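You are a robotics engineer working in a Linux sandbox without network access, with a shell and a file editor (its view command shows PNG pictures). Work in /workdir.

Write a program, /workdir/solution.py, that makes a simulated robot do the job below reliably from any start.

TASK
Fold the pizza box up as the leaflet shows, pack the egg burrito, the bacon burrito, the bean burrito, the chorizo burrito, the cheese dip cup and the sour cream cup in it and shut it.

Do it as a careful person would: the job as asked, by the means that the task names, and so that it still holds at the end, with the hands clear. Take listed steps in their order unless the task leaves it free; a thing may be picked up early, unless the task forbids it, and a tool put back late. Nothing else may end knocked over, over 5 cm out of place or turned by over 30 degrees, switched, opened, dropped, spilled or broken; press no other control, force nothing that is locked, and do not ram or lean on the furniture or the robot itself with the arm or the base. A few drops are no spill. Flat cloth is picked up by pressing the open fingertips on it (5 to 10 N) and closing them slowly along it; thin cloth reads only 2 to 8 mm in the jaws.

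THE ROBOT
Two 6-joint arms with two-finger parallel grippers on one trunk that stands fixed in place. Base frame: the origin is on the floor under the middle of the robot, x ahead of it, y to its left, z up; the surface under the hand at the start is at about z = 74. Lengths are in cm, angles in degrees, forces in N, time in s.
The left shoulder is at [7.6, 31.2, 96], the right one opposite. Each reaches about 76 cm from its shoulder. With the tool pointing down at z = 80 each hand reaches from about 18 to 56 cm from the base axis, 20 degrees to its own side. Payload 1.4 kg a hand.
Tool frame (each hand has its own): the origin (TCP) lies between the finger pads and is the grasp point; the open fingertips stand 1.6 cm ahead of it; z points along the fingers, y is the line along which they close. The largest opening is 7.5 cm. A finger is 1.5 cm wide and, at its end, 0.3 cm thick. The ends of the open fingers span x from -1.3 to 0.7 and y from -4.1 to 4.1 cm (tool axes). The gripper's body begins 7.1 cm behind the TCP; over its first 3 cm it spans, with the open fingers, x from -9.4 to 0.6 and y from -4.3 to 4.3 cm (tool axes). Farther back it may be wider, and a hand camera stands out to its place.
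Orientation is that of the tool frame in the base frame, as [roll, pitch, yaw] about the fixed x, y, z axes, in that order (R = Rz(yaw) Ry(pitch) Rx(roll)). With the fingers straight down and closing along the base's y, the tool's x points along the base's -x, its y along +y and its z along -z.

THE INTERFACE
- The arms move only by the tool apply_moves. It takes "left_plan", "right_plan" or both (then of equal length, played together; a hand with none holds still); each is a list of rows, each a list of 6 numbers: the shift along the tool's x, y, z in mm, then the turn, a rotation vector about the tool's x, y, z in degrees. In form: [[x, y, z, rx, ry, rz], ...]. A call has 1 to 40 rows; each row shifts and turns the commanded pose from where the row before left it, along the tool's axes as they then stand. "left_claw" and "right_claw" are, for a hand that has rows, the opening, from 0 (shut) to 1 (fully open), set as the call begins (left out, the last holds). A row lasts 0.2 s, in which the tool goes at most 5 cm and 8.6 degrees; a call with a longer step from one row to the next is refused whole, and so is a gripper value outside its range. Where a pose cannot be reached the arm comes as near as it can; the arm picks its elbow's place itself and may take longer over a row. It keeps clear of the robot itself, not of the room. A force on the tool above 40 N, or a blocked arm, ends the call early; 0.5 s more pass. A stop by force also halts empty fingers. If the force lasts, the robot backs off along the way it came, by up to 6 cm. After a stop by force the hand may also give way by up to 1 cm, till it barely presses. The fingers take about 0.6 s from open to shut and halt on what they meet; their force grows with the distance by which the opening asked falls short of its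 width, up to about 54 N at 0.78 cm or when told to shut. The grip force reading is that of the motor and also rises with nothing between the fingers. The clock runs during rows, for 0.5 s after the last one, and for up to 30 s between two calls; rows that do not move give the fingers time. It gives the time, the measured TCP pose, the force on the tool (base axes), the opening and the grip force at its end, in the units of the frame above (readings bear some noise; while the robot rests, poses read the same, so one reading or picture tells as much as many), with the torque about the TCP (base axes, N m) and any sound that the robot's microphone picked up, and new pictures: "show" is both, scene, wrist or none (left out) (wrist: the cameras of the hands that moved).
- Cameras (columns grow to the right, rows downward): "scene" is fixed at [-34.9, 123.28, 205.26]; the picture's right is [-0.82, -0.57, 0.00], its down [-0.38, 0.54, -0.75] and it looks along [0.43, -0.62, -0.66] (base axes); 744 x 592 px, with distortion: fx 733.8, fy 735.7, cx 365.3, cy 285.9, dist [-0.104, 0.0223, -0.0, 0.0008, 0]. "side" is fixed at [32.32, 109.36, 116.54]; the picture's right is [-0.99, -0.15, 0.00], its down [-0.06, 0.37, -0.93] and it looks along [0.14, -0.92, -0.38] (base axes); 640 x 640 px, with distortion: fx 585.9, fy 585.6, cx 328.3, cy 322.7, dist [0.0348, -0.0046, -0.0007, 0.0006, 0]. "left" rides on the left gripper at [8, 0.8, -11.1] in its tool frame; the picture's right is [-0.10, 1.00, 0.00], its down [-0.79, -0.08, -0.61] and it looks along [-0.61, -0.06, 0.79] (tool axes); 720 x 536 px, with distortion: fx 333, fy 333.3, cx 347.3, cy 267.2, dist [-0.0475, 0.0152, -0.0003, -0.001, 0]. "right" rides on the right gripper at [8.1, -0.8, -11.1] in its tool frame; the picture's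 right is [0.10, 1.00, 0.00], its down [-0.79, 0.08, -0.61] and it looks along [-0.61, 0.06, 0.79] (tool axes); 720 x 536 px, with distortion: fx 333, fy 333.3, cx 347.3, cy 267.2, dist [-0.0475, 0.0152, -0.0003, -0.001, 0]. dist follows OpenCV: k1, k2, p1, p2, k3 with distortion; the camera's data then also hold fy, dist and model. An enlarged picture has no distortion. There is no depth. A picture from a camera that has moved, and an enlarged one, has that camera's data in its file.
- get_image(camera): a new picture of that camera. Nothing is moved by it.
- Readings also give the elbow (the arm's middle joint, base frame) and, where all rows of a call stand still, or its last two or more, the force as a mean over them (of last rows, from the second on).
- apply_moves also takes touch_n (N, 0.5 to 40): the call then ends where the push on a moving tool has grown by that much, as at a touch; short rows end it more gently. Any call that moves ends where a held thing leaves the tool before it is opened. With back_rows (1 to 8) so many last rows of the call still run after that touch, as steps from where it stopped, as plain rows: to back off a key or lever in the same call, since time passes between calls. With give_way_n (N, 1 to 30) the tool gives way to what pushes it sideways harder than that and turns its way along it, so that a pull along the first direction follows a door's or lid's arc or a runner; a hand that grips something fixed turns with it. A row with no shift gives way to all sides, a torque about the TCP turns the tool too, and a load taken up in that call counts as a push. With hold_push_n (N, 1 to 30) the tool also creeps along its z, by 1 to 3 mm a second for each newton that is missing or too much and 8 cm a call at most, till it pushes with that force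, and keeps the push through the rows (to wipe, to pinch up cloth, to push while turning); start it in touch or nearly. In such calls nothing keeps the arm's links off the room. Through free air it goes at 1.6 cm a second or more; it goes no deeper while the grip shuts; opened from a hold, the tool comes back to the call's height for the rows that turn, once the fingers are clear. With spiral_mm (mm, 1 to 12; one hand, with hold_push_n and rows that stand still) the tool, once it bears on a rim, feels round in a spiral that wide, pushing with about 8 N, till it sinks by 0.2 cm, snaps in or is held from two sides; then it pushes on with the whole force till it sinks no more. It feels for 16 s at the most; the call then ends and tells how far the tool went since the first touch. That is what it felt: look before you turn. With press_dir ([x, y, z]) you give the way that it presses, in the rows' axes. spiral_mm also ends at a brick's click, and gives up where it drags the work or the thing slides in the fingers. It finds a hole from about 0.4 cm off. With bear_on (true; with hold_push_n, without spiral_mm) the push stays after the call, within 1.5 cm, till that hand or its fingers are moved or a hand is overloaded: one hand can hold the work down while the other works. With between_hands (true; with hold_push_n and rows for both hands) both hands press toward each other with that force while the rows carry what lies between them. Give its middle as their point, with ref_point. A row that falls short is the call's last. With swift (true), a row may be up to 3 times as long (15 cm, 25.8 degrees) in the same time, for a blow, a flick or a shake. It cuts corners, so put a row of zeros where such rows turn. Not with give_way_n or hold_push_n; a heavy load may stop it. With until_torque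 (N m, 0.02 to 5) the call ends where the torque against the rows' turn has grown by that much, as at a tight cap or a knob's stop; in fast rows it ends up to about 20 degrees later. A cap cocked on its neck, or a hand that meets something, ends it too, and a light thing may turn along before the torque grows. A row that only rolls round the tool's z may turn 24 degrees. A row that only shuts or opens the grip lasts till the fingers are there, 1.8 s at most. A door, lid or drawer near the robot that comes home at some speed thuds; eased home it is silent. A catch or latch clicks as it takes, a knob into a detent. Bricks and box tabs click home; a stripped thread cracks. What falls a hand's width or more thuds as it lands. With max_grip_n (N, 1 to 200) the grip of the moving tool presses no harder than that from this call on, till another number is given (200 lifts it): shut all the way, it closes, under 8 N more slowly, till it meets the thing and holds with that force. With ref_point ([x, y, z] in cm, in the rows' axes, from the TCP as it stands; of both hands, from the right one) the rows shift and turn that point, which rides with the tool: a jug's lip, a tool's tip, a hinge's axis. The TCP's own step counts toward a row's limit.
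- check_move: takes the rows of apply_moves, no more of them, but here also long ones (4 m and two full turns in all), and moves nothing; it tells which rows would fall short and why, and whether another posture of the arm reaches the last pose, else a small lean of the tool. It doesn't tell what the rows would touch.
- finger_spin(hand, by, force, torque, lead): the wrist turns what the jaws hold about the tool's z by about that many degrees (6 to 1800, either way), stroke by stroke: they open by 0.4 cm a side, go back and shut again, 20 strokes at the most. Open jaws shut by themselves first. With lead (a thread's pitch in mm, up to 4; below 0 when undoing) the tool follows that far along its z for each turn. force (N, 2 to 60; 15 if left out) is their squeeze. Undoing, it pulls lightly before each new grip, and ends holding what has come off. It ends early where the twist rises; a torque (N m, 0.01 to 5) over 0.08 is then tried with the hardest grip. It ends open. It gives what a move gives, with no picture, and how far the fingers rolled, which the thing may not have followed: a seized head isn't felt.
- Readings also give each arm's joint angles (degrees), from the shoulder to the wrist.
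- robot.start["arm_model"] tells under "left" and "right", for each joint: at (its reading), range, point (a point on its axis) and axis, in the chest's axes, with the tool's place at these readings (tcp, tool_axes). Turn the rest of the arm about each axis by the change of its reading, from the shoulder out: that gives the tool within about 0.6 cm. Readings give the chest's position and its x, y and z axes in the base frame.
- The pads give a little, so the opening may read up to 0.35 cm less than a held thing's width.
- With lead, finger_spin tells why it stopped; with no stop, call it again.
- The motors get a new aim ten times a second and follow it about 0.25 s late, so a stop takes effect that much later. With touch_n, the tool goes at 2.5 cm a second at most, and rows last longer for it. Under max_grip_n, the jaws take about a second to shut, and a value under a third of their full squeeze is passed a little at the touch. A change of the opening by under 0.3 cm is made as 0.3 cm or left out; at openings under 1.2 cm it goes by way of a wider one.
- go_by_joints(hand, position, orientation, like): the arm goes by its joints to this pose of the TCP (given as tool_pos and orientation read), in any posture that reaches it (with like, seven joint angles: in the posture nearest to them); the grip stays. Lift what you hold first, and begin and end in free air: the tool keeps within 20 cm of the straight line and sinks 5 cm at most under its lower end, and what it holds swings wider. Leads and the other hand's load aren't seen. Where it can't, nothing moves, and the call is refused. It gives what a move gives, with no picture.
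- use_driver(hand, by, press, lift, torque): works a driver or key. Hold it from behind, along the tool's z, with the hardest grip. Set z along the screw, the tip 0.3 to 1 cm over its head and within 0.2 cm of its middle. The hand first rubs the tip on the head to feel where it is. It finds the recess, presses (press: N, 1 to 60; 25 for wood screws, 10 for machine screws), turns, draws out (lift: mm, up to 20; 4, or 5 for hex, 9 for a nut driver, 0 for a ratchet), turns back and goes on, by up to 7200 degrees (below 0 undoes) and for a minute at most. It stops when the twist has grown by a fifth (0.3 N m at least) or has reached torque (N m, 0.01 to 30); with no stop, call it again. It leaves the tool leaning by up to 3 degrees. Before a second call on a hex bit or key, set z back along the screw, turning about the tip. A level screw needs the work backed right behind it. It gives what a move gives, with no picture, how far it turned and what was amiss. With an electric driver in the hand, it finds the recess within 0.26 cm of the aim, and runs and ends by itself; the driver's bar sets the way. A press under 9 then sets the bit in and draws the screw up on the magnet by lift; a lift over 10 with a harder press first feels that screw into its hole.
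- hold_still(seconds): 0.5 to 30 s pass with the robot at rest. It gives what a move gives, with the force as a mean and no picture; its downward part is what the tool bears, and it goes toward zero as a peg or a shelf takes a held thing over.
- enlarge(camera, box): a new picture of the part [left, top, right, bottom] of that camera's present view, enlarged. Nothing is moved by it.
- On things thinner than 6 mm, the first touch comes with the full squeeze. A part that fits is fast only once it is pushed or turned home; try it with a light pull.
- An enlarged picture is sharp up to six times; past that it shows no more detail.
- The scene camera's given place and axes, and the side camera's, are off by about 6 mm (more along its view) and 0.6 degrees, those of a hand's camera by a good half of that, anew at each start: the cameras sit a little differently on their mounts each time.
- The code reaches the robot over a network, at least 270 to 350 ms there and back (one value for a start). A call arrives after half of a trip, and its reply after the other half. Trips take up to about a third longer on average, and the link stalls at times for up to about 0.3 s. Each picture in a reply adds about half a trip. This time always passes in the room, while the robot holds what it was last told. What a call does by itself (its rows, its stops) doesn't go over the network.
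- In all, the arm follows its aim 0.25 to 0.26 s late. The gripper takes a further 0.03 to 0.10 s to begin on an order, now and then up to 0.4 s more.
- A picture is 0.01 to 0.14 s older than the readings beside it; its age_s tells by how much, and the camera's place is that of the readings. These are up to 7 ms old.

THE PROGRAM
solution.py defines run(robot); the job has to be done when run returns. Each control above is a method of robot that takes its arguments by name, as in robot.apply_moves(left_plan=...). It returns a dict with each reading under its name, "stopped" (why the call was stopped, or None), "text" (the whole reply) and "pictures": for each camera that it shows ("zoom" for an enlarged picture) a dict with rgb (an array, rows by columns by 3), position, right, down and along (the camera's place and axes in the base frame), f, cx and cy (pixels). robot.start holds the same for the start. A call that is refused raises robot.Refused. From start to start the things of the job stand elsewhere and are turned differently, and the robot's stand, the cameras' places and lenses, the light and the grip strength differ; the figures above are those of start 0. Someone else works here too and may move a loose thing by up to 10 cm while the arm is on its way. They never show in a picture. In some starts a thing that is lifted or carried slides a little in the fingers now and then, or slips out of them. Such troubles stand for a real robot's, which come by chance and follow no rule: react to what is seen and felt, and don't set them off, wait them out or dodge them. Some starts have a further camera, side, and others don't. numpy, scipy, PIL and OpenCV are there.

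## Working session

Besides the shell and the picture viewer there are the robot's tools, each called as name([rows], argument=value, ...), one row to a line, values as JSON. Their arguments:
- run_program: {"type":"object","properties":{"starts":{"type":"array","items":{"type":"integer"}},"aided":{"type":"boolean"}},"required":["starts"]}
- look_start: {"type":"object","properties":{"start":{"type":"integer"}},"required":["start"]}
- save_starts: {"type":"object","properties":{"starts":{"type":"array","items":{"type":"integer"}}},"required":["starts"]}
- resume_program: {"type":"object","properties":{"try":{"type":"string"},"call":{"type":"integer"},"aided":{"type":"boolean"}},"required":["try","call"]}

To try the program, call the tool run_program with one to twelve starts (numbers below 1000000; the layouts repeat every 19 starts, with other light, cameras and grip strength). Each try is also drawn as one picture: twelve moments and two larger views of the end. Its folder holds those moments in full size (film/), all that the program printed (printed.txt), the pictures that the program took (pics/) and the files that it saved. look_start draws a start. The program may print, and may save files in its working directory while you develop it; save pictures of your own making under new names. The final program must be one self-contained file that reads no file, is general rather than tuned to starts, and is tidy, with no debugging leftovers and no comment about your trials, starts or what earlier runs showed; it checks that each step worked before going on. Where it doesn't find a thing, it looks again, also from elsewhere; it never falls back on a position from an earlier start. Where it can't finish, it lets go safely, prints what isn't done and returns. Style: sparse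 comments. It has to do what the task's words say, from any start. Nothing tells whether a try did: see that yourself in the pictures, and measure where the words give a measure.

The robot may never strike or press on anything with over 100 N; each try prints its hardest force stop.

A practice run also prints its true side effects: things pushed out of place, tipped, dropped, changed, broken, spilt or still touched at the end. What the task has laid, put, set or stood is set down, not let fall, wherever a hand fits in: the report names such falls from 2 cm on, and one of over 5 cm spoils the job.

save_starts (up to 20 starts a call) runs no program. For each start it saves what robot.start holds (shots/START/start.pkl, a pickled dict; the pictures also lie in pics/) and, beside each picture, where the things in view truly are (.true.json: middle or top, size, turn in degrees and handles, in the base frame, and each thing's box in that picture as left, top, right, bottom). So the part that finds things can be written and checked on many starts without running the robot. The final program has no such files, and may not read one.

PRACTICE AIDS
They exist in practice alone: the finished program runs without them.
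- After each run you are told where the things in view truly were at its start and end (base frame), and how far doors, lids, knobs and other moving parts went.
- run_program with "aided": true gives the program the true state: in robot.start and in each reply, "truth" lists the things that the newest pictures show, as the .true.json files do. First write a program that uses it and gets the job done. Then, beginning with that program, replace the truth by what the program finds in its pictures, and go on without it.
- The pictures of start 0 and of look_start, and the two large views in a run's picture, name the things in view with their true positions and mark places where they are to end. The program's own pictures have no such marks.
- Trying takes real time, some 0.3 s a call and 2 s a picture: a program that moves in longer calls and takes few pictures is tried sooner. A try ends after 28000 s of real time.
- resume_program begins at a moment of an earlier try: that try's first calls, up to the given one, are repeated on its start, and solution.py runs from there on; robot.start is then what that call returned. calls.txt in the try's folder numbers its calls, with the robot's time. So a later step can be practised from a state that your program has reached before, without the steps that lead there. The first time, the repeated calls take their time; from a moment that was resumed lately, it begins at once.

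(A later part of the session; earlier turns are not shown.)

```bash
cd /workdir; cat dev/src/7_tray.py dev/src/8_lid.py
```

```text
# ---------------------------------------------------------------- folding the tray

WALL = 5.55
HEEL = np.array([-9.4, 0, -7.1])
FLAT_SPOT, TRAY_SPOT = np.array([38, 0, 0.]), np.array([39, -11, 0.])


def near_spots(spot, *changes):
    return spot + np.column_stack(grid(*changes))


class Tray(Hands):
    """The leaflet's steps up to the locked front wall."""

    def wedge_plan(self, arm, wall):
        along, sign, lean = grid((0, -3.5, 3.5, -7, 7), (1, -1), range(-30, 31, 5))
        crease = self.frames_of(wall, [0])[0]
        hands = Astride(arm, crease @ pose(np.outer(along, U)), sign, lean)
        steps = ((4, 6.4, -12, 0), (.3, 6.4, -12, 3), (0, 5.85, -3, 25), (0, 5.5, 18, 24), (0, 5.2, 45, 9), (0, 0, 0, 8), (0, 0, 45, 5))
        ways = np.stack([hands.pose(UP * high, width, roll) for high, width, roll, _ in steps], 1)
        spots = np.stack([hands.finger(step[1]) for step in steps], 1)
        best, score = self.choose(arm, ways, abs(lean) * .05 + abs(along) * .1, np.outer([step[3] for step in steps], -UP), spots,
                                  others=[], opening=5., skip=[wall, 'base'])
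        return score, Astride(arm, crease @ pose(U * along[best]), sign[best], lean[best])

    def catch_edge(self, hand):
        """Bring the outer fingertip against the wall's edge and press both down. Gives the roll at which they bear alike."""
        arm, width = hand.arm, WALL + .9
        point = np.array([0, .2, width * sin(12) - CARD])
        self.travel(arm, hand.pose(point + UP * 4, width, -12), width)
        hand.crease = self.aim(arm, hand.crease)
        self.move(arm, hand.pose(point + UP * 1.2, width, -12), 3)
        point[:2] += .7 * (point - hand.point())[:2]
        self.move(arm, [hand.pose(point - UP * .7, width, -12), hand.loaded(point - UP * .4, width, -12, 3, share=0)], (6, 2))
        point, inward = hand.point(), 2.5
        for rows in (6, 3, 3, 3):
            self.move(arm, hand.loaded(point - V * 1.8, width, -12, 3, inward, 0), rows)
            moved = (point - hand.point())[1]
            if moved > 1.5:
                break
            inward += min(1.2, (2 - moved) * 1.2)
        roll, outer_bore = -6., False
        point = hand.point() - UP * width * sin(6)
        for rows in (8, *[1] * 11):
            self.move(arm, hand.loaded(point, width, roll, 25, 2, 0), rows)
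            twist = hand.sign * arm.twist[0]
            if twist > -.1 and outer_bore:
                break
            outer_bore |= twist < -.3
            change = -2. if not outer_bore else 1.2 if twist < -.55 else .5
            roll += change
            point -= UP * sin(change) * width / 2
        return point, roll - max(0, twist - .1)

    def wedge(self, hand):
        """Raise a flat wall: pin its crease with one finger and lever its edge up with the other, then pinch and fold it."""
        arm = hand.arm
        point, level = self.catch_edge(hand)
        self.move(arm, hand.loaded(point, WALL + .7, level, 25, 2, 0), 4, 0, 7)
        point, width, roll = hand.point(point), arm.opening, 27
        self.move(arm, [hand.loaded(point, width, level, 25, 3, .1), hand.loaded(point + V * .2, width - .2, level + 3, 25, 4),
                        hand.loaded(point + V * (width - WALL), WALL, level + roll, 24, 3)], (3, 5, 8), 0, 15)
        home = point[1]
        for width, squeeze in ((7.2, 17), *[(6.2, 24)] * 4):
            point = hand.point(point)
            back = V * np.clip(point[1] - home + roll / 40, 0, 2.5)
            self.move(arm, [hand.loaded(point - back, width, level + roll, 14, -1), hand.loaded(point - back, width, level - 2, 20)],
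                      (2, roll // 7 + 1), width, 200)
            point = hand.point(point)
            self.move(arm, hand.loaded(point, 5.4, level, 23), 3, 0, squeeze)
            if arm.opening < 1.5:
                break
            if arm.opening > 5.6:
                point = hand.point(point)
                self.move(arm, hand.loaded(point + V * .4, 5.3, level, 23, 1), 3, 5., 200)
            point, width, roll = hand.point(point), arm.opening + .25, 45
            self.move(arm, [hand.loaded(point, width, level + 18, 21), hand.loaded(point, width, level + roll, 14, -1)], (5, 7), 0, squeeze)
            if arm.grip < 4 or arm.opening < 3.9:
                break
        self.move(arm, hand.loaded(hand.point(point), 0, level + 45, 12), 4, 0, 40)
        point = hand.point(point)
        self.move(arm, [hand.loaded(point, 0, level + 49, 5), hand.pose(point, 0, level)], (4, 8))
        self.lift_off(arm, 5.5)

    def side_wall(self):
        """Raise one of the side walls that still lie flat."""
        def plan():
            plans = [(*self.wedge_plan(arm, wall), wall) for wall in lying for arm in self.arms]
            return max(plans, key=lambda one: min(one[0], 0) + .2 * one[0] + (one[2] == SIDES[0]))

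        lying = [wall for wall in SIDES if self.angle(wall) < 50]
        yaws = (0, 10, -10) if len(lying) == 1 else self.spot[2:]
        self.arrange(lambda: plan()[0], near_spots(FLAT_SPOT, (0, -2.5, 2.5, -5, 5), (0, -4), yaws))
        score, hand, wall = plan()
        self.viable(hand.arm, (score, None))
        self.park(self.other(hand.arm))
        self.wedge(hand)
        self.expect(wall, 40)
        self.inspect(hand.arm, wall)

    def square_up(self, panels):
        """Overfold side walls or ears while the other hand holds the card down."""
        arm, holder = (self.left, self.right) if panels[0] in BACK_EARS else (self.right, self.left)
        alongs, newtons = ((7, 9, 13.4, 19), 25) if panels[0] in SIDES else ((-6, -3), 14) if arm is self.left else ((19, 25, 13.4), 14)
        way_of, fold = (self.sweep_way, self.overfold) if panels[0] in SIDES else (self.pinch_way, self.pinch_fold)
        self.arrange(lambda: min(way_of(arm, panel, [])[0] for panel in panels), near_spots(FLAT_SPOT, (0, -2.5, 2.5), (0, -4, 4), (0, 8, -8)))
        sweeps = [T for panel in panels for T in way_of(arm, panel, [])[1][1::2]]
        swept = [block for angle in (105, 130, 155) for block in self.panel_blocks(
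            ['base', *FRONT, *LID], np.where(np.isin(NAMES, panels), angle, self.angles))]
        plan = self.press_way(holder, alongs, newtons, sweeps, swept)
        self.park(arm)
        self.press(holder, plan, newtons)
        for panel in panels:
            fold(arm, panel)
        self.lift_off(holder)
        self.park(holder)
        self.inspect(arm, *panels)

    def front_way(self, arm, steps, alongs, leans, outer):
        """A hand across the front crease, and its way through the steps: outward, up, opening, roll, force outward and up."""
        along, sign, lean = grid(alongs, (1, -1), leans)
        crease = self.frames_of('front', [0])[0]
        hands = Astride(arm, crease @ pose(np.outer(along, U)), sign, lean, outer)
        ways = np.stack([hands.pose((0, out, up), width, -roll) for out, up, width, roll, *_ in steps], 1)
        spots = np.stack([hands.finger(step[2]) for step in steps], 1)
        forces = np.array([(0, *step[4:]) for step in steps]) @ rot(crease).T
        best, score = self.choose(arm, ways, abs(lean) * .04, forces, spots, others=[], opening=6., skip=FRONT + FRONT_EARS * (not outer), free=6)
        return score, arm.pushing(ways[best], forces, spots[best])

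    def hold_side(self, holder, avoid, moves=()):
        return self.grip_wall(holder, self.wall_way(holder, SIDES, (5, 8), moves, list(avoid)))

    def front_wall(self):
        """Tip the blank to get a finger under the front wall, and raise it."""
        arm, holder = self.right, self.left
        steps = [(15, 7, 7, 45, 0, 0), (13.4, 1.6, 7, 45, 0, 0), (9.8, 1.6, 7, 45, -1.5, 0)]
        steps += [(radius * cos(angle), radius * sin(angle), 7, 45, -along * cos(angle) - across * sin(angle), across * cos(angle) - along * sin(angle))
                  for angle, radius, along, across in ((20, 9.5, 1, 2.5), (30, 8.8, .7, 3), (40, 8, .5, 3.5), (55, 7.3, 0, 4),
                                                       (70, 6.9, 0, 4.5), (82, 6.7, 0, 4.5), (91, 6.7, 0, 4.5))]
        way = self.viable(arm, self.front_way(arm, steps + [(9, 6.2, 7, 45, 0, 0), (14, 9, 7, 45, 0, 0)], (0,), range(-30, 31, 10), True))
        self.park(arm)
        grip = self.hold_side(holder, way[3::3], [pose(UP * 6)])
        self.travel(arm, way[0], 7.)
        way = self.aim(arm, way)
        self.move(arm, way[1], 4)
        self.move(holder, pose(UP * 6) @ grip, 6)
        self.move(arm, way[2], 6)
        self.move(holder, [grip, holder.pushing(grip, -UP * 12)], (6, 5))
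        self.move(arm, way[3:-2], 4)
        self.move(arm, way[-2:], (6, 2))
        self.expect('front', 46)
        self.lift_off(holder, 4.)
        self.park(holder)
        self.inspect(arm, *FRONT)

    def over_steps(self):
        """Steps for the inner finger that stands the front wall up and rolls the inner wall over into the tray."""
        def step(front, fold, newtons):
            out, up = 5.8 * cos(front) + 4.6 * cos(front + fold), 5.8 * sin(front) + 4.6 * sin(front + fold)
            return (out - .3, up, np.interp(fold, (105, 150), (6.6, 4.5)), 15 - max(fold - 90, 0) * .15,
                    -newtons * sin(front + fold), newtons * cos(front + fold))

        front, fold = self.angle('front'), min(self.angle('top') + self.angle('inner'), 90)
        steps = [step(*x) for x in zip(np.linspace(front - 16, 88, 4), [fold] * 4, (0, 1, 2, 3))]
        steps += [step(90, angle, 4.7) for angle in np.linspace(fold + 15, 150, 9)]
        return [(steps[0][0] + 2, steps[0][1] + 5, *steps[0][2:]), *steps]

    def lock_front(self):
        """Roll the inner wall over the ears, pinch it on, and press its tabs into their slots with the heel of the hand."""
        arm, holder = self.right, self.left
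        way = self.viable(arm, self.front_way(arm, self.over_steps() + [(-.8, 2.2, .9, 0, 0, 0)], (5.5,), (24,), False))
        self.park(arm)
        self.press(holder, self.press_way(holder, (13.4, 19, 25), 20, list(way[4::3])), 20)
        self.travel(arm, way[0], 6.6)
        way = self.aim(arm, way)
        for part, opening in ((slice(1, 5), 6.6), (slice(5, 8), 6.6), (slice(8, -4), 6.6), (slice(-4, -2), 5.6), (slice(-2, -1), 4.5)):
            self.move(arm, way[part], 3, opening)
        self.move(arm, way[-1], 8, 0, 25)
        self.move(arm, way[-1], 5, .75, 200)
        seat = pose(UP * (TABLE + 5.7 - at(way[-1], HEEL)[2])) @ way[-1]
        for newtons in (8, 16, 24, 30):
            self.move(arm, arm.pushing(seat, -UP * newtons, HEEL), 5)
        self.set_grip(arm, 2.)
        self.lift_off(arm, 4.)
        for panel in FRONT:
            self.expect(panel, 90)
        self.lift_off(holder)
        self.park(holder)
        self.inspect(arm, *FRONT)
# ---------------------------------------------------------------- folding the lid


class Lid(Tray):
    """The leaflet's steps for the back wall, the lid, its wings and its flap."""

    @property
    def slope(self):
        return self.angle('back') + self.angle('lid')

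    def hold_front(self, holder, avoid, moves=()):
        return self.grip_wall(holder, self.wall_way(holder, ['front'], (0, -4, 4), moves, list(avoid)))

    def lid_way(self, slopes, radius):
        """Ways of a shut hand that pushes the lid from behind, while the lid stands at these slopes."""
        slopes = np.array(slopes, float)
        angles = np.tile(self.angles, (len(slopes), 1))
        angles[:, NAMES.index('back')] = np.minimum(slopes * .85, 90)
        angles[:, NAMES.index('lid')] = slopes - angles[:, NAMES.index('back')]
        frames = self.box @ panel_frames(angles)[:, NAMES.index('lid')]
        u, swing, roll, least = grid((0, -4, 4), range(-45, 46, 15), range(0, 360, 15), (25, 35, 45))
        drop = np.clip(slopes - 90, least[:, None], 55)
        R = rot(self.box) @ turn(UP, swing[:, None]) @ turn(U, drop - 90) @ turn(UP, roll[:, None]) @ DOWN
        ways = touch(at(frames, u[:, None, None] * U + np.multiply.outer(radius, V) - UP * .5), R)
        return ways, abs(swing) * .015 + abs(u) * .1 + least * .02 + 2 * abs(R[:, 0, 2, 0]), frames[:, :3, 2]

    def raise_lid(self):
        """Tip the box to get a finger under the lid, and stand the back wall up with it."""
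        arm, holder = self.left, self.right
        ways, cost, normals = self.lid_way(np.linspace(12, 95, 7), 22.5)
        ways = np.concatenate([pose(self.box[:3, 1] * 7 + UP) @ ways[:, :1], ways], 1)
        way = ways[self.pick_way(arm, ways, cost, others=[], skip=LID)]
        tilt = self.box @ pose(V * -10.8, turn(U, 15)) @ pose(V * 10.8) @ inverse(self.box)
        self.park(arm)
        grip = self.hold_front(holder, way[::2], [tilt])
        self.travel(arm, way[0], 0)
        self.move(holder, [blend(grip, tilt @ grip, .5), tilt @ grip], 4)
        self.move(arm, way[1], 6)
        self.move(holder, [blend(grip, tilt @ grip, .5), grip, holder.pushing(grip, -UP * 8)], 4)
        self.move(arm, arm.pushing(way[2:], normals[1:]), 3)
        self.move(arm, way[-2::-1], 2)
        self.expect('back', 18)
        self.expect('lid', 2)
        self.inspect(arm, 'back')

    def lid_edge(self, panel):
        """Crease a wing or the flap while the other hand holds the front wall."""
        arm, holder = self.left, self.right
        if holder.opening > 2 or holder.opening < .3:
            self.hold_front(holder, [])
        spots = near_spots(self.spot, (0, -3, 3), (0, -4), (0, -4, 4, -8, 8, -12, 12))
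        spot = self.best_spot(spots, lambda: self.pinch_way(arm, panel, [])[0])
        self.carry(holder, spot, 8)
        self.inspect(arm, 'back')
        self.pinch_fold(arm, panel)
        self.inspect(arm, panel)

    def rocked(self, degrees):
        """The box's place once the tray has tipped back about its rear crease."""
        tipped = self.box @ pose(V * 10.66, turn(U, -degrees)) @ pose(V * -10.66)
        return np.array([*pos(tipped), self.place[3] - degrees, *self.place[4:]])

    def lid_press_way(self, holder, wings):
        """The way of a shut hand that presses the lid flat on the table, clear of the hand at the wings."""
        place = self.place
        frames = np.array([box_pose(self.rocked(self.slope * share)) for share in np.linspace(0, 1, 5)])
        frames = frames @ panel_frames(self.angles)[NAMES.index('lid')]
        self.place = self.rocked(self.slope)
        sweeps = [self.sweep_way(self.other(holder), wing, []) for wing in wings]
        R, lean = stances((0, 12, 24, 36, 45))
        u, s = grid((0, -2, 2), (9, 6, 3))
        spots = at(frames, np.column_stack([u, s, u * 0 + .2])[:, None])
        spots = np.concatenate([spots[:, :1] + UP * 4, spots], 1)
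        ways = touch(spots[:, None], R[:, None]).reshape(-1, 6, 4, 4)
        best, score = self.choose(holder, ways[:, [0, -1]], (lean * .02 + (9 - s[:, None]) * .2).ravel(), np.outer([0, -22], UP),
                                  others=[T for sweep in sweeps for T in sweep[1][1::3]], skip=['lid'])
        self.place = place
        return min(score, *(sweep[0] for sweep in sweeps)), ways[best]

    def square_wings(self, wings):
        arm, holder = self.left, self.right
        way = self.viable(holder, self.lid_press_way(holder, wings))
        self.park(arm)
        self.travel(holder, way[0], 0)
        self.move(holder, [*way[1:], holder.pushing(way[-1], -UP * 22)], 3)
        self.place = self.rocked(self.slope)
        for wing in wings:
            self.overfold(arm, wing)
        self.park(arm)
        self.move(holder, way[::-1], 2)
        self.place = place_of(self.rocked(self.place[3])[[0, 1, 5]])
        self.park(holder)
        self.inspect(arm, 'back', *WINGS)

    def tuck_way(self):
        """Ways of a shut hand whose flat side pushes the flap's edge in behind the front wall."""
        u, swing, lean = grid((0, 3, -3, 5, -5), (0, -12, 12), range(-30, 31, 10))
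        R = rot(self.box) @ turn(V, lean) @ upright(90 + swing)
        points = u[:, None, None] * U + [(0, -17, 12), (0, -14, 7.8), (0, -12.3, 7.6), (0, -11.2, 7.), (0, -10.1, 6.6), (0, -9., 6.5)]
        return touch(at(self.box, points), R[:, None], (.55, 0, 1.6)), abs(u) * .1 + abs(swing) * .05 + abs(lean) * .03

    def shut(self):
        """Swing the lid over with one hand, tuck the flap in with the other, and press the lid home."""
        arm, tucker = self.left, self.right
        slopes = np.array([self.slope - 7, 22, 35, 50, 70, 90, 110, 130, 150, 160, 170, 180])
        radii = np.array([18.3, 18.3, 18, 17.5, 16.5, 15, 13, 11, 10, 10, 10, 10])
        tucks, cost = self.tuck_way()
        tuck = tucks[self.pick_way(tucker, tucks, cost, skip=NAMES, others=[])]
        ways, cost, normals = self.lid_way(slopes, radii)
        ways = np.concatenate([pose(self.box[:3, 1] * 6 + UP * 2) @ ways[:, :1], ways], 1)
        apart = self.own_room(arm, ways[:, -3:], 0, [tuck[-1]])[0].min(1)
        way = ways[self.pick_way(arm, ways, cost - np.minimum(apart, 1) * 3, others=[], skip=LID)]
        loaded = arm.pushing(way[1:], normals * (22 / radii)[:, None])
        self.park(tucker)
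        self.travel(arm, way[0], 0)
        self.move(arm, way[1], 6)
        self.move(arm, loaded[1:9], 3)
        self.expect('back', 90)
        self.expect('lid', 60)
        self.travel(tucker, tuck[0], 0)
        self.move(arm, loaded[9], 3)
        self.settle(tucker, tuck[1])
        self.move(tucker, tucker.pushing(tuck[2:], np.outer((.5, 2, 3.5, 5), self.box[:3, 1])), 5)
        self.move(arm, arm.pushing(way[[11, 11, 12]], normals[[10, 10, 11]] * np.array([[6], [9], [9]])), 6)
        self.move(tucker, [tuck[2], tuck[0]], 3)
        self.move(arm, arm.pushing(way[-1], normals[-1] * 15), 4)
        self.lift_off(arm)
        self.expect('lid', 90)
        self.expect('flap', 90)
        self.park(arm)
        self.inspect(tucker, 'lid', 'flap')
```

```bash
cd /workdir; cat dev/src/9_pack.py dev/src/z_job.py; cat dev/aid.py; cat dev/lg dev/m dev/lab.py
```

```text
# ---------------------------------------------------------------- the food

# Where each thing goes in the box frame.
BERTHS = dict(zip(BURRITOS + CUPS, [(-2.9, 7.7), (-2.9, 3.), (-2.9, -1.7), (-2.9, -6.3), (6., 4.2), (6., -3.6)]))


def grasps(name):
    """Tool poses for taking and for setting down a thing that stands at the origin, and what speaks against each."""
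    if name in BURRITOS:
        heading, pitch, roll = grid((0, 180), range(-54, 55, 6), range(-48, 49, 6))
    else:
        heading, pitch, roll = grid(range(0, 360, 10), range(-55, 56, 5), (0, -10, 10))
    R = turn(UP, heading) @ turn(U, roll) @ turn(V, pitch) @ DOWN
    middle = UP * (1.8 if name in BURRITOS else 2.4)
    depth = np.minimum(.8, (middle[2] - .4 - 2 * sin(abs(roll))) / cos(roll))
    spot = TIP - np.outer(np.maximum(depth, .2), UP)
    level = turn(UP, heading) @ turn(V, pitch) @ DOWN
    return touch(middle, R, spot), touch(middle, level, spot), (pitch / 30) ** 2 + (roll / (20 if name in BURRITOS else 8)) ** 2


def core_of(name):
    """The middles of balls that fill the thing."""
    return np.outer((-3.5, 0, 3.5) if name in BURRITOS else (0,), U) + UP * 1.9


def graded(room, cost):
    return np.minimum(room, 1.5) - cost + np.where(room < 0, room * 10 - 30, 0)


class Packer(Lid):
    """Moving the food."""

    def taking(self, arm, name, spot):
        """The score of each grasp for taking the thing up at the spot."""
        holds, _, cost = grasps(name)
        grips = flat(*spot) @ holds
        ways = np.stack([grips @ pose(UP * -7), grips, pose(UP * 3) @ grips], 1)
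        return graded(self.room(arm, ways, 6., skip=[name], free=0, others=[]).min(1), cost)

    def setting(self, arm, name, spot, berth):
        """The score of each grasp for setting the thing down at the spot."""
        ways = pose(np.outer([8, .9] if berth else [4, 0], UP)) @ flat(*spot) @ grasps(name)[1][:, None]
        skip = [name, *(self.packed if berth else ())]
        return graded(self.room(arm, ways, 4.7 if berth else 6., skip=skip, free=6 * berth, others=[]).min(1), 0)

    def transfer_plan(self, name, spots, berth):
        """The best hand, grasp and spot for moving the thing; earlier spots are preferred."""
        plans = []
        for arm in self.arms:
            taking = self.taking(arm, name, self.items[name])
            for i, spot in enumerate(spots if taking.max() > -60 else ()):
                for extra in (0, 180) if name in BURRITOS else range(0, 360, 45):
                    scores = taking + self.setting(arm, name, spot + UP * extra, berth) - i * .1
                    plans.append((scores.max(), arm, scores.argmax(), spot + UP * extra * (name in BURRITOS), flat(*spot + UP * extra)))
        if not plans:
            raise Failed(f'the {name} is out of reach')
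        return max(plans, key=lambda plan: plan[0])

    def take(self, arm, name, hold):
        known = self.items[name]
        self.travel(arm, flat(*known) @ hold @ pose(UP * -7), 7.)
        arm.bias = np.zeros(3)
        spot, like = self.sight(self.view(arm), name, known, 12)
        spot[2] = known[2] + (spot[2] - known[2] + 90) % 180 - 90
        if like < .3 or norm((spot - known) / [1, 1, 8]) > 3:
            self.seek(name)
            raise Failed(f'the {name} has moved')
        self.items[name] = spot
        grip = flat(*spot) @ hold
        self.move(arm, grip @ pose(UP * -4), opening=6.2)
        self.settle(arm, grip @ pose(UP * -3.5))
        self.move(arm, arm.goal @ pose(UP * 3.5), 6)
        self.move(arm, arm.goal, 9, 0, 5.5)
        arm.load = np.column_stack([at(inverse(hold), core_of(name)), np.full(len(core_of(name)), 2.2)])
        del self.items[name]
        self.move(arm, pose(UP * 3) @ grip, 5)

    def transfer(self, name, spots, berth=False):
        score, arm, grasp, spot, frame = self.transfer_plan(name, spots, berth)
        hold, rest = (poses[self.viable(arm, (score, grasp))] for poses in grasps(name)[:2])
        end, source = pose(UP * (.9 if berth else .1)) @ frame @ rest, self.items[name]
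        self.park(self.other(arm))
        try:
            self.take(arm, name, hold)
            if arm.opening > 3:
                self.travel(arm, pose(UP * (7 if berth else 3)) @ end)
            if arm.opening > 3:
                end = self.aim(arm, end) if berth else end
                self.settle(arm, pose(UP * 3) @ end)
                self.move(arm, pose(UP * -3) @ arm.goal, 5)
        except Failed:
            if arm.load is None or arm.opening > 3:
                self.items.setdefault(name, source)
                raise
        held, arm.load = arm.opening > 3, None
        self.items[name] = spot if held else np.array([*pos(arm.pose)[:2], source[2]])
        self.set_grip(arm, arm.opening + (.7 if berth else 2) if held else 5.)
        self.move(arm, pose(UP * 7) @ arm.goal, 4)
        if not held:
            self.seek(name)
            raise Failed(f'the {name} slipped')
        return arm

    def work_blocks(self):
        """Where the card and the hands go while the box is folded."""
        blocks = [(flat(*spot) @ pose(V * 9.5), np.array([18, 33.5, 9])) for spot in np.linspace(self.spot, FLAT_SPOT, 4)]
        return blocks + [(flat(38, 9, 0), np.array([22, 39, 9]))]

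    def in_the_way(self):
        return [name for name, spot in self.items.items()
                if min(block_gap(at(flat(*spot), core_of(name)), 2.2, block) for block in self.work_blocks()) < 0]

    def set_aside(self):
        """Move one of the things that are in the way to a free part of the table."""
        name = max(self.in_the_way(), key=lambda one: max(self.taking(arm, one, self.items[one]).max() for arm in self.arms))
        side = 1 if self.items[name][1] > 8 else -1
        spots = np.column_stack(grid(range(24, 60, 2), np.arange(34, 68, 2) * side, range(0, 180, 30 if name in BURRITOS else 180)))
        cores = at(flat(*spots.T)[:, None], core_of(name))
        gap = np.min([block_gap(cores, 2.2, block) for block in [self.leaflet, *self.item_blocks([name])]], 0)
        outside = np.min([block_gap(cores, 2.2, block) for block in self.work_blocks()], 0)
        x, y, _ = np.moveaxis(at(flat(*spots.T)[:, None], RING * 7.5) - GROUND[0, 0], -1, 0).round().astype(int)
        bare = self.bare[x, y]
        cost = (abs(norm(spots[:, :2] - (6, 30 * side)) - 38) * .1 + np.maximum(4.5 - gap, 0) * 3 + np.maximum(1.5 - outside, 0) * 4
                + np.maximum(12 - bare.sum(1), 0) ** 2 * .5 + abs(spots[:, 1]) * .02 + 100 * (gap < 1))
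        self.transfer(name, spots[np.argsort(cost)[:12:2]])

    def berth(self, name):
        return np.array([*at(self.box, np.array([*BERTHS[name], 0]))[:2], self.place[5]])

    def pack(self, name):
        self.transfer(name, [self.berth(name)], True)
        self.packed.append(name)
# ---------------------------------------------------------------- the job

class Job(Packer):
    """The steps in their order, each tried again until it is seen to have worked."""

    def below(self, panels, angle):
        return [panel for panel in panels if self.angle(panel) < angle]

    def let_go(self):
        for arm in sorted(self.arms, key=lambda one: -pos(one.pose)[2]):
            if pos(arm.pose)[2] < TABLE + 14:
                self.lift_off(arm, 4.5 if .08 < arm.opening < 4.5 else None)
        self.place = place_of(self.spot)
        for arm in self.arms:
            self.park(arm)

    def achieve(self, what, missing, step, panels=(), tries=4, needed=True):
        upset = False
        for attempt in range(tries + 1):
            try:
                if upset:
                    self.let_go()
                    self.inspect(self.right, *panels)
                upset = False
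                if not missing():
                    return
                if attempt < tries:
                    step()
            except Failed as trouble:
                print(f'{what}: {trouble}')
                upset = True
        if needed:
            raise Failed(what)

    def go_to(self, spot):
        def best():
            return self.best_spot(near_spots(spot, (0, -2, 2, -4), (0, -3, 3), (0, 6, -6, 12)), lambda: 0)

        self.achieve('moving the box', lambda: norm((best() - self.spot) / [1, 1, 2]) > 2.5, lambda: self.shift_box(best()), needed=False)

    def square(self, what, panels, least, needed=True):
        self.achieve(what, lambda: self.below(panels, least), lambda: self.square_up(self.below(panels, least)), panels, 2 + 2 * needed, needed)

    def fold_tray(self):
        self.achieve('clearing the table', self.in_the_way, self.set_aside, tries=12, needed=False)
        self.achieve('raising the side walls', lambda: self.below(SIDES, 50), self.side_wall, SIDES, 12)
        self.go_to(FLAT_SPOT)
        self.square('squaring the side walls', SIDES, 79, False)
        self.square('folding the front ears', FRONT_EARS, 66)
        self.achieve('raising the front wall', lambda: self.below(['front'], 28), self.front_wall, FRONT)
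        self.achieve('locking the front wall', lambda: self.below(FRONT, 76), self.lock_front, FRONT)
        self.firm = SIDES + FRONT_EARS + FRONT
        for panel in self.firm:
            self.expect(panel, 90)

    def fold_lid(self):
        self.square('folding the back ears', BACK_EARS, 72)
        self.go_to(TRAY_SPOT)
        self.achieve('raising the back wall', lambda: self.slope < 6, self.raise_lid, ['back'])
        for panel in (*WINGS, 'flap'):
            self.achieve(f'folding the {panel}', lambda: self.below([panel], 30), lambda: self.lid_edge(panel), [panel])
        self.let_go()
        self.go_to(TRAY_SPOT)
        self.achieve('squaring the wings', lambda: self.below(WINGS, 84), lambda: self.square_wings(self.below(WINGS, 84)), WINGS, 3)

    def fill(self):
        self.go_to(TRAY_SPOT)
        for name in SIZES:
            self.achieve(f'packing the {name}', lambda: name not in self.packed, lambda: self.pack(name), tries=6)

    def close(self):
        self.achieve('shutting the box', lambda: self.slope < 172, self.shut, ['lid'])

    def work(self):
        try:
            for stage in (self.explore, self.fold_tray, self.fold_lid, self.fill, self.close):
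                stage()
        except (Failed, self.robot.Refused) as trouble:
            print(f'Not done: {trouble}, and what comes after it.')
        self.let_go()


def run(robot):
    Job(robot).work()
"""practice harness: logging, truth, resume"""
import sys,pickle,glob,time,builtins,copy,traceback
sys.path.insert(0,'/workdir/dev')
import core
from core import *
np.set_printoptions(suppress=True,precision=1,linewidth=200)
TN={'far side':'right side','near side':'left side','far front ear':'right front ear','far back ear':'right back ear','near front ear':'left front ear','near back ear':'left back ear','front':'front wall','top':'wall top','inner':'inner wall','back':'back wall','lid':'lid','far wing':'right lid wing','near wing':'left lid wing','flap':'lid flap'}
SHORT={n:''.join(w[0] for w in n.split()) if ' ' in n else n for n in NAMES}
_log=open('log.txt','w'); _txt=open('text.txt','w')
def log(*a): builtins.print(*a,file=_log,flush=True)
core.print=lambda *a,**k:(log('PRINT',*a),builtins.print(*a,**k))
def fmt(angles,least=1.5): return ' '.join(f'{SHORT[n]}={a:.0f}' for n,a in zip(NAMES,angles) if abs(a)>least)
class Spy:
    def __init__(s,robot):
        s.r=robot; s.start=robot.start; s.Refused=robot.Refused; s.n=0; s.truth={}; s.fresh=set(); s.take(robot.start); s.cell=None; s.t=robot.start['t']
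    def take(s,r):
        if r.get('truth'): s.fresh={t['name'] for t in r['truth']}
        for t in r.get('truth') or []: s.truth[t['name']]=t
        s.t=r.get('t',getattr(s,'t',0)) or getattr(s,'t',0)
    def __getattr__(s,name):
        def call(**k):
            r=getattr(s.r,name)(**k); s.n+=1; s.last=r; s.take(r); builtins.print('#',s.n,name,r['text'],file=_txt,flush=True)
            if name=='apply_moves':
                extra=[l for l in r['text'].split('\n') if l and not l.startswith(('left_','right_','t:','chest','head','left joints','right joints','stops so far'))]
                if extra: log('   TXT',s.n,extra)
            return r
        return call
    def state(s):
        t=s.truth.get('pizza box')
        if not t: return None,None
        return np.array([*t['centre'][:2],74,0,0,t['yaw']],float),np.array([s.truth.get('pizza box '+TN.get(n,''),{}).get('now',0) for n in NAMES],float)
    def items(s): return {n:np.array([*t['centre'][:2],t.get('yaw',0)],float) for n,t in s.truth.items() if n in SIZES}
class Logged:
    most={}; quiet=False; tag=''; peek=(); mute=0
    def __init__(s,robot,resume=None):
        s.spy=Spy(robot); s.old=None
        if robot.start['t']>0:
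            for f in sorted(glob.glob('/workdir/runs/*/state.pkl'))[::-1]:
                S=[]; fh=open(f,'rb')
                try:
                    while 1: S.append(pickle.load(fh))
                except EOFError: pass
                c=[x for x in S if x[0]<=robot.start['t']+.06]
                if c and robot.start['t']-c[-1][0]<8 and all(norm(robot.start[b.name+'_tool_pos']-pos(b.reading))<.3 for b in c[-1][2]['arms']):
                    s.old=c[-1]; log('resumed from',f,c[-1][1]); break
            else: log('resumed without state')
        super().__init__(s.spy); s.spy.cell=s
        if s.old:
            for a,b in zip(s.arms,s.old[2]['arms']): b.__dict__={**a.__dict__,**b.__dict__}
            s.__dict__.update(s.old[2])
        s.spy.n+=resume or 0
        s.fh=open('state.pkl','wb')
    def take_over(s,arm):
        if not s.old or hasattr(s,'fh'): super().take_over(arm)
    def save(s):
        pickle.dump((s.spy.t,s.spy.n,{k:v for k,v in s.__dict__.items() if k not in('robot','spy','fh','tag','quiet','old','mute','peek','seen','most')}),s.fh); s.fh.flush()
    def move(s,arm,*a,**k):
        ok=super().move(arm,*a,**k); s.save(); f=sys._getframe(1); names=[]
        while f and len(names)<2: names.append(f'{f.f_code.co_name}:{f.f_lineno}'); f=f.f_back
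        if s.peek and names[0].split(':')[0] in s.peek: s.robot.get_image(camera=arm.name); s.record(arm.name,s.spy.last['pictures'][arm.name]); s.save(); names[0]+=' ['+fmt(s.spy.state()[1])+']'
        if not s.quiet:
            B=inverse(s.box) if s.place is not None else np.eye(4)
            log(f"#{s.spy.n} {'<'.join(names)} {arm.name[0]} tip={at(B@arm.pose,TIP)} F={rot(B)@arm.force()} w={arm.opening:.2f} g={arm.grip:.0f}"+('' if ok else ' STOP'))
        return ok
    def record(s,camera,picture,**more):
        arm=getattr(s,camera,None); p=dict(picture); p['rgb']=cv2.imencode('.jpg',p['rgb'],[cv2.IMWRITE_JPEG_QUALITY,97,cv2.IMWRITE_JPEG_SAMPLING_FACTOR,cv2.IMWRITE_JPEG_SAMPLING_FACTOR_444])[1]
        pickle.dump(dict(n=s.spy.n,camera=camera,picture=p,reading=arm and arm.reading,shift=arm and arm.shift,opening=arm and arm.opening,force=arm and arm.force(),truth=s.spy.state(),fresh=s.spy.fresh,items=s.spy.items(),raw=s.spy.truth.get('pizza box'),**more),open(f'look_{s.spy.n:04d}.pkl','wb'))
def load(run,pat='*'):
    for f in sorted(glob.glob(f'/workdir/runs/{run}*/look_{pat}.pkl')):
        d=pickle.load(open(f,'rb')); d['picture']['rgb']=cv2.imdecode(d['picture']['rgb'],1); d['file']=f; yield d
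class J(Logged,Job):
    def view(s,arm):
        v=super().view(arm); s.seen=s.spy.n; s.both=getattr(s,'both',set())|s.spy.fresh
        s.record(arm.name,s.spy.last['pictures'][arm.name],place=None if s.place is None else s.place.copy(),angles=s.angles.copy(),firm=s.firm,known=dict(s.items),arms=copy.deepcopy(s.arms)); s.save(); return v
    def true_text(s):
        pl,an=s.spy.state()
        if pl is None: return ''
        an=[a if 'pizza box '+TN.get(n,'') in s.spy.fresh else 0 for n,a in zip(NAMES,an)]
        return f" | TRUE {pl[[0,1,5]]} t{s.spy.truth['pizza box']['tilt']} {fmt(an)}"
    def match(s,*a):
        f=super().match(*a); s.fitted=[(int(x.agree),int(x.disagree)) for x in f]; return f
    def aim(s,arm,way):
        try: return super().aim(arm,way)
        finally: s.save(); log(f'#{s.seen} AIM {arm.name[0]} {s.fitted} {s.spot} b={arm.bias} {fmt(s.angles)}'+s.true_text())
    def inspect(s,arm,*panels):
        s.both=set(); n=s.spy.n; before=(s.place.copy(),s.angles.copy()); super().inspect(arm,*panels); s.spy.fresh=s.both; s.save()
        pickle.dump((n,s.spy.n,panels,before,s.spy.state(),s.both),open(f'insp_{s.spy.n:04d}.pkl','wb'))
        log(f'#{s.seen} LOOK {arm.name[0]} {s.fitted} {s.spot} b={arm.bias} {fmt(s.angles)}'+s.true_text())
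    def tune(s,views):
        ok=super().tune(views); log('TUNE',ok,len(views),s.spot,*[f'{a.offsets} {a.shift} {a.white*100}' for a in s.arms],s.true_text()); return ok
    def confirm(s,name,guess,*a):
        ok=super().confirm(name,guess,*a); log(f'#{s.seen} CONFIRM',name,ok,guess,s.items.get(name),'| TRUE',s.spy.items().get(name)); s.save(); return ok
    def choose(s,arm,ways,*a,**k):
        b,sc=super().choose(arm,ways,*a,**k); f=sys._getframe(1)
        if f.f_code.co_name=='pick_way': f=f.f_back
        if s.mute or f.f_code.co_name in('park','watch','overlook') and sc>-20: return b,sc
        R=rot(ways[b,min(1,ways.shape[1]-1)]); log(f'   choose {f.f_code.co_name} {arm.name[0]} {sc:.1f} z={np.round(R[:,2],2).tolist()} x={np.round(R[:,0],2).tolist()}'); return b,sc
    def best_spot(s,*a):
        s.mute=1; r=super().best_spot(*a); s.mute=0; log('   spot',r); return r
    def transfer_plan(s,name,*a):
        r=super().transfer_plan(name,*a); log(f'   transfer {name} {r[1].name} {r[0]:.1f} from {s.items[name]} to {r[3]}'); return r
    def achieve(s,what,missing,step,*a,**k):
        def logged():
            log(f'STEP {what} #{s.spy.n} t={s.spy.t:.0f} cpu={time.process_time():.0f}'); count[0]+=1
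            if count[0]>s.most.get(what.split()[0],99): raise KeyboardInterrupt(what)
            step()
        count=[0]
        return super().achieve(what,missing,logged,*a,**k)
    def stages(s,*names):
        try:
            for n in names: log(f'STAGE {n} #{s.spy.n} t={s.spy.t:.0f}'); getattr(s,n)()
            log(f'ALLDONE #{s.spy.n} t={s.spy.t:.0f} cpu={time.process_time():.0f}')
        except (Failed,KeyboardInterrupt) as e: log('GAVE UP',e,f'#{s.spy.n}'); builtins.print('gave up',e)
        except Exception: log('CRASH',traceback.format_exc()); builtins.print(traceback.format_exc()[-400:])
#!/usr/bin/env python3
# usage: lg run_startN [lo:hi] [regex to keep] [regex to drop]
import sys,re,glob
a=sys.argv[1:]+['']*3
lo,hi=map(int,(a[1] or '0:99999').split(':'))
for d in sorted(glob.glob('/workdir/runs/'+a[0]),key=lambda d:(d.split('_')[0],int(re.findall(r'\d+',d)[-1]))):
    print('==',d.split('/')[-1]); n=0
    for l in open(d+'/log.txt'):
        m=re.match(r'#(\d+)',l) or re.match(r'(?:STEP|STAGE).*#(\d+)',l)
        if m: n=int(m.group(1))
        if lo<=n<=hi and re.search(a[2] or '.',l) and not re.search(a[3] or r'^#\d+ travel(?!.*STOP)',l):
            l=re.sub(r'\[ +','[',l.rstrip()); l=re.sub(r' +',' ',l); l=re.sub(r':\d+','',l); print(l[:260])
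#!/usr/bin/env python3
# usage: m [run] [first:last] [cols] [width]  -> /tmp/a.png from look_*.pkl
import sys,glob,pickle,cv2,numpy as np
sys.path.insert(0,'/workdir/dev')
from viz import sheet,label
a=sys.argv[1:]+[None]*4
d=sorted(glob.glob(f'/workdir/runs/{a[0] if a[0] not in(None,"-") else ""}*'))[-1]
lo,hi=map(int,(a[1] or '0:9999').split(':')); ims=[]
for f in sorted(glob.glob(d+'/look_*.pkl')):
    n=int(f[-8:-4])
    if lo<=n<=hi:
        x=pickle.load(open(f,'rb')); ims.append(label(np.ascontiguousarray(cv2.imdecode(x['picture']['rgb'],1)[...,::-1]),f"{n} {x['camera'][0]}"))
sheet(ims,int(a[2] or 4),int(a[3] or 360)); print(d,len(ims))
"""offline planning helper"""
import sys,time; sys.path.insert(0,'/workdir/dev')
from core import *
np.set_printoptions(suppress=True,precision=1,linewidth=200)
def leaf(x,y,a): return (flat(x,y,a)@pose(R=turn(V,-60))@pose((15.5,0,0)),np.array([15.5,21.3,.3]))
class Off(Job):
    def __init__(s,place,up=(),foot=(60,0,0),**angles):
        s.left,s.right=s.arms=Arm('left'),Arm('right'); s.items={}; s.leaflet=leaf(*foot); s.angles=np.zeros(len(NAMES)); s.random=np.random.default_rng(0); s.firm=(); s.packed=[]
        s.place=place_of(place)
        for a in s.arms: a.aim=a.reading=pose((27,46*a.side,100),DOWN)
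        for n in up: s.expect(n,90)
        for n,a in angles.items(): s.expect(n.replace('_',' '),a)
    def why(s,arm,way,opening=0,skip=()):
        q,slack=arm.joints(way); m,r=arm.balls(q,opening)
        print('q',q[[0,len(q)//2,-1]].round().tolist()); print('slack',slack); print('bar',block_gap(m,r,CROSSBAR)); print('table',(m[...,4:,2]-r[4:]).min(-1)-74); print('leaf',block_gap(m,r,s.leaflet))
        for n,b in zip([n for n in NAMES if n not in skip],s.panel_blocks(skip)):
            g=block_gap(m[...,FINGER_BALLS:,:],r[FINGER_BALLS:],b)
            if g.min()<1: print(n,g)
TRAY=SIDES+FRONT_EARS+FRONT+BACK_EARS
def zx(T): return f'z={np.round(T[:3,2],2).tolist()} x={np.round(T[:3,0],2).tolist()}'
```

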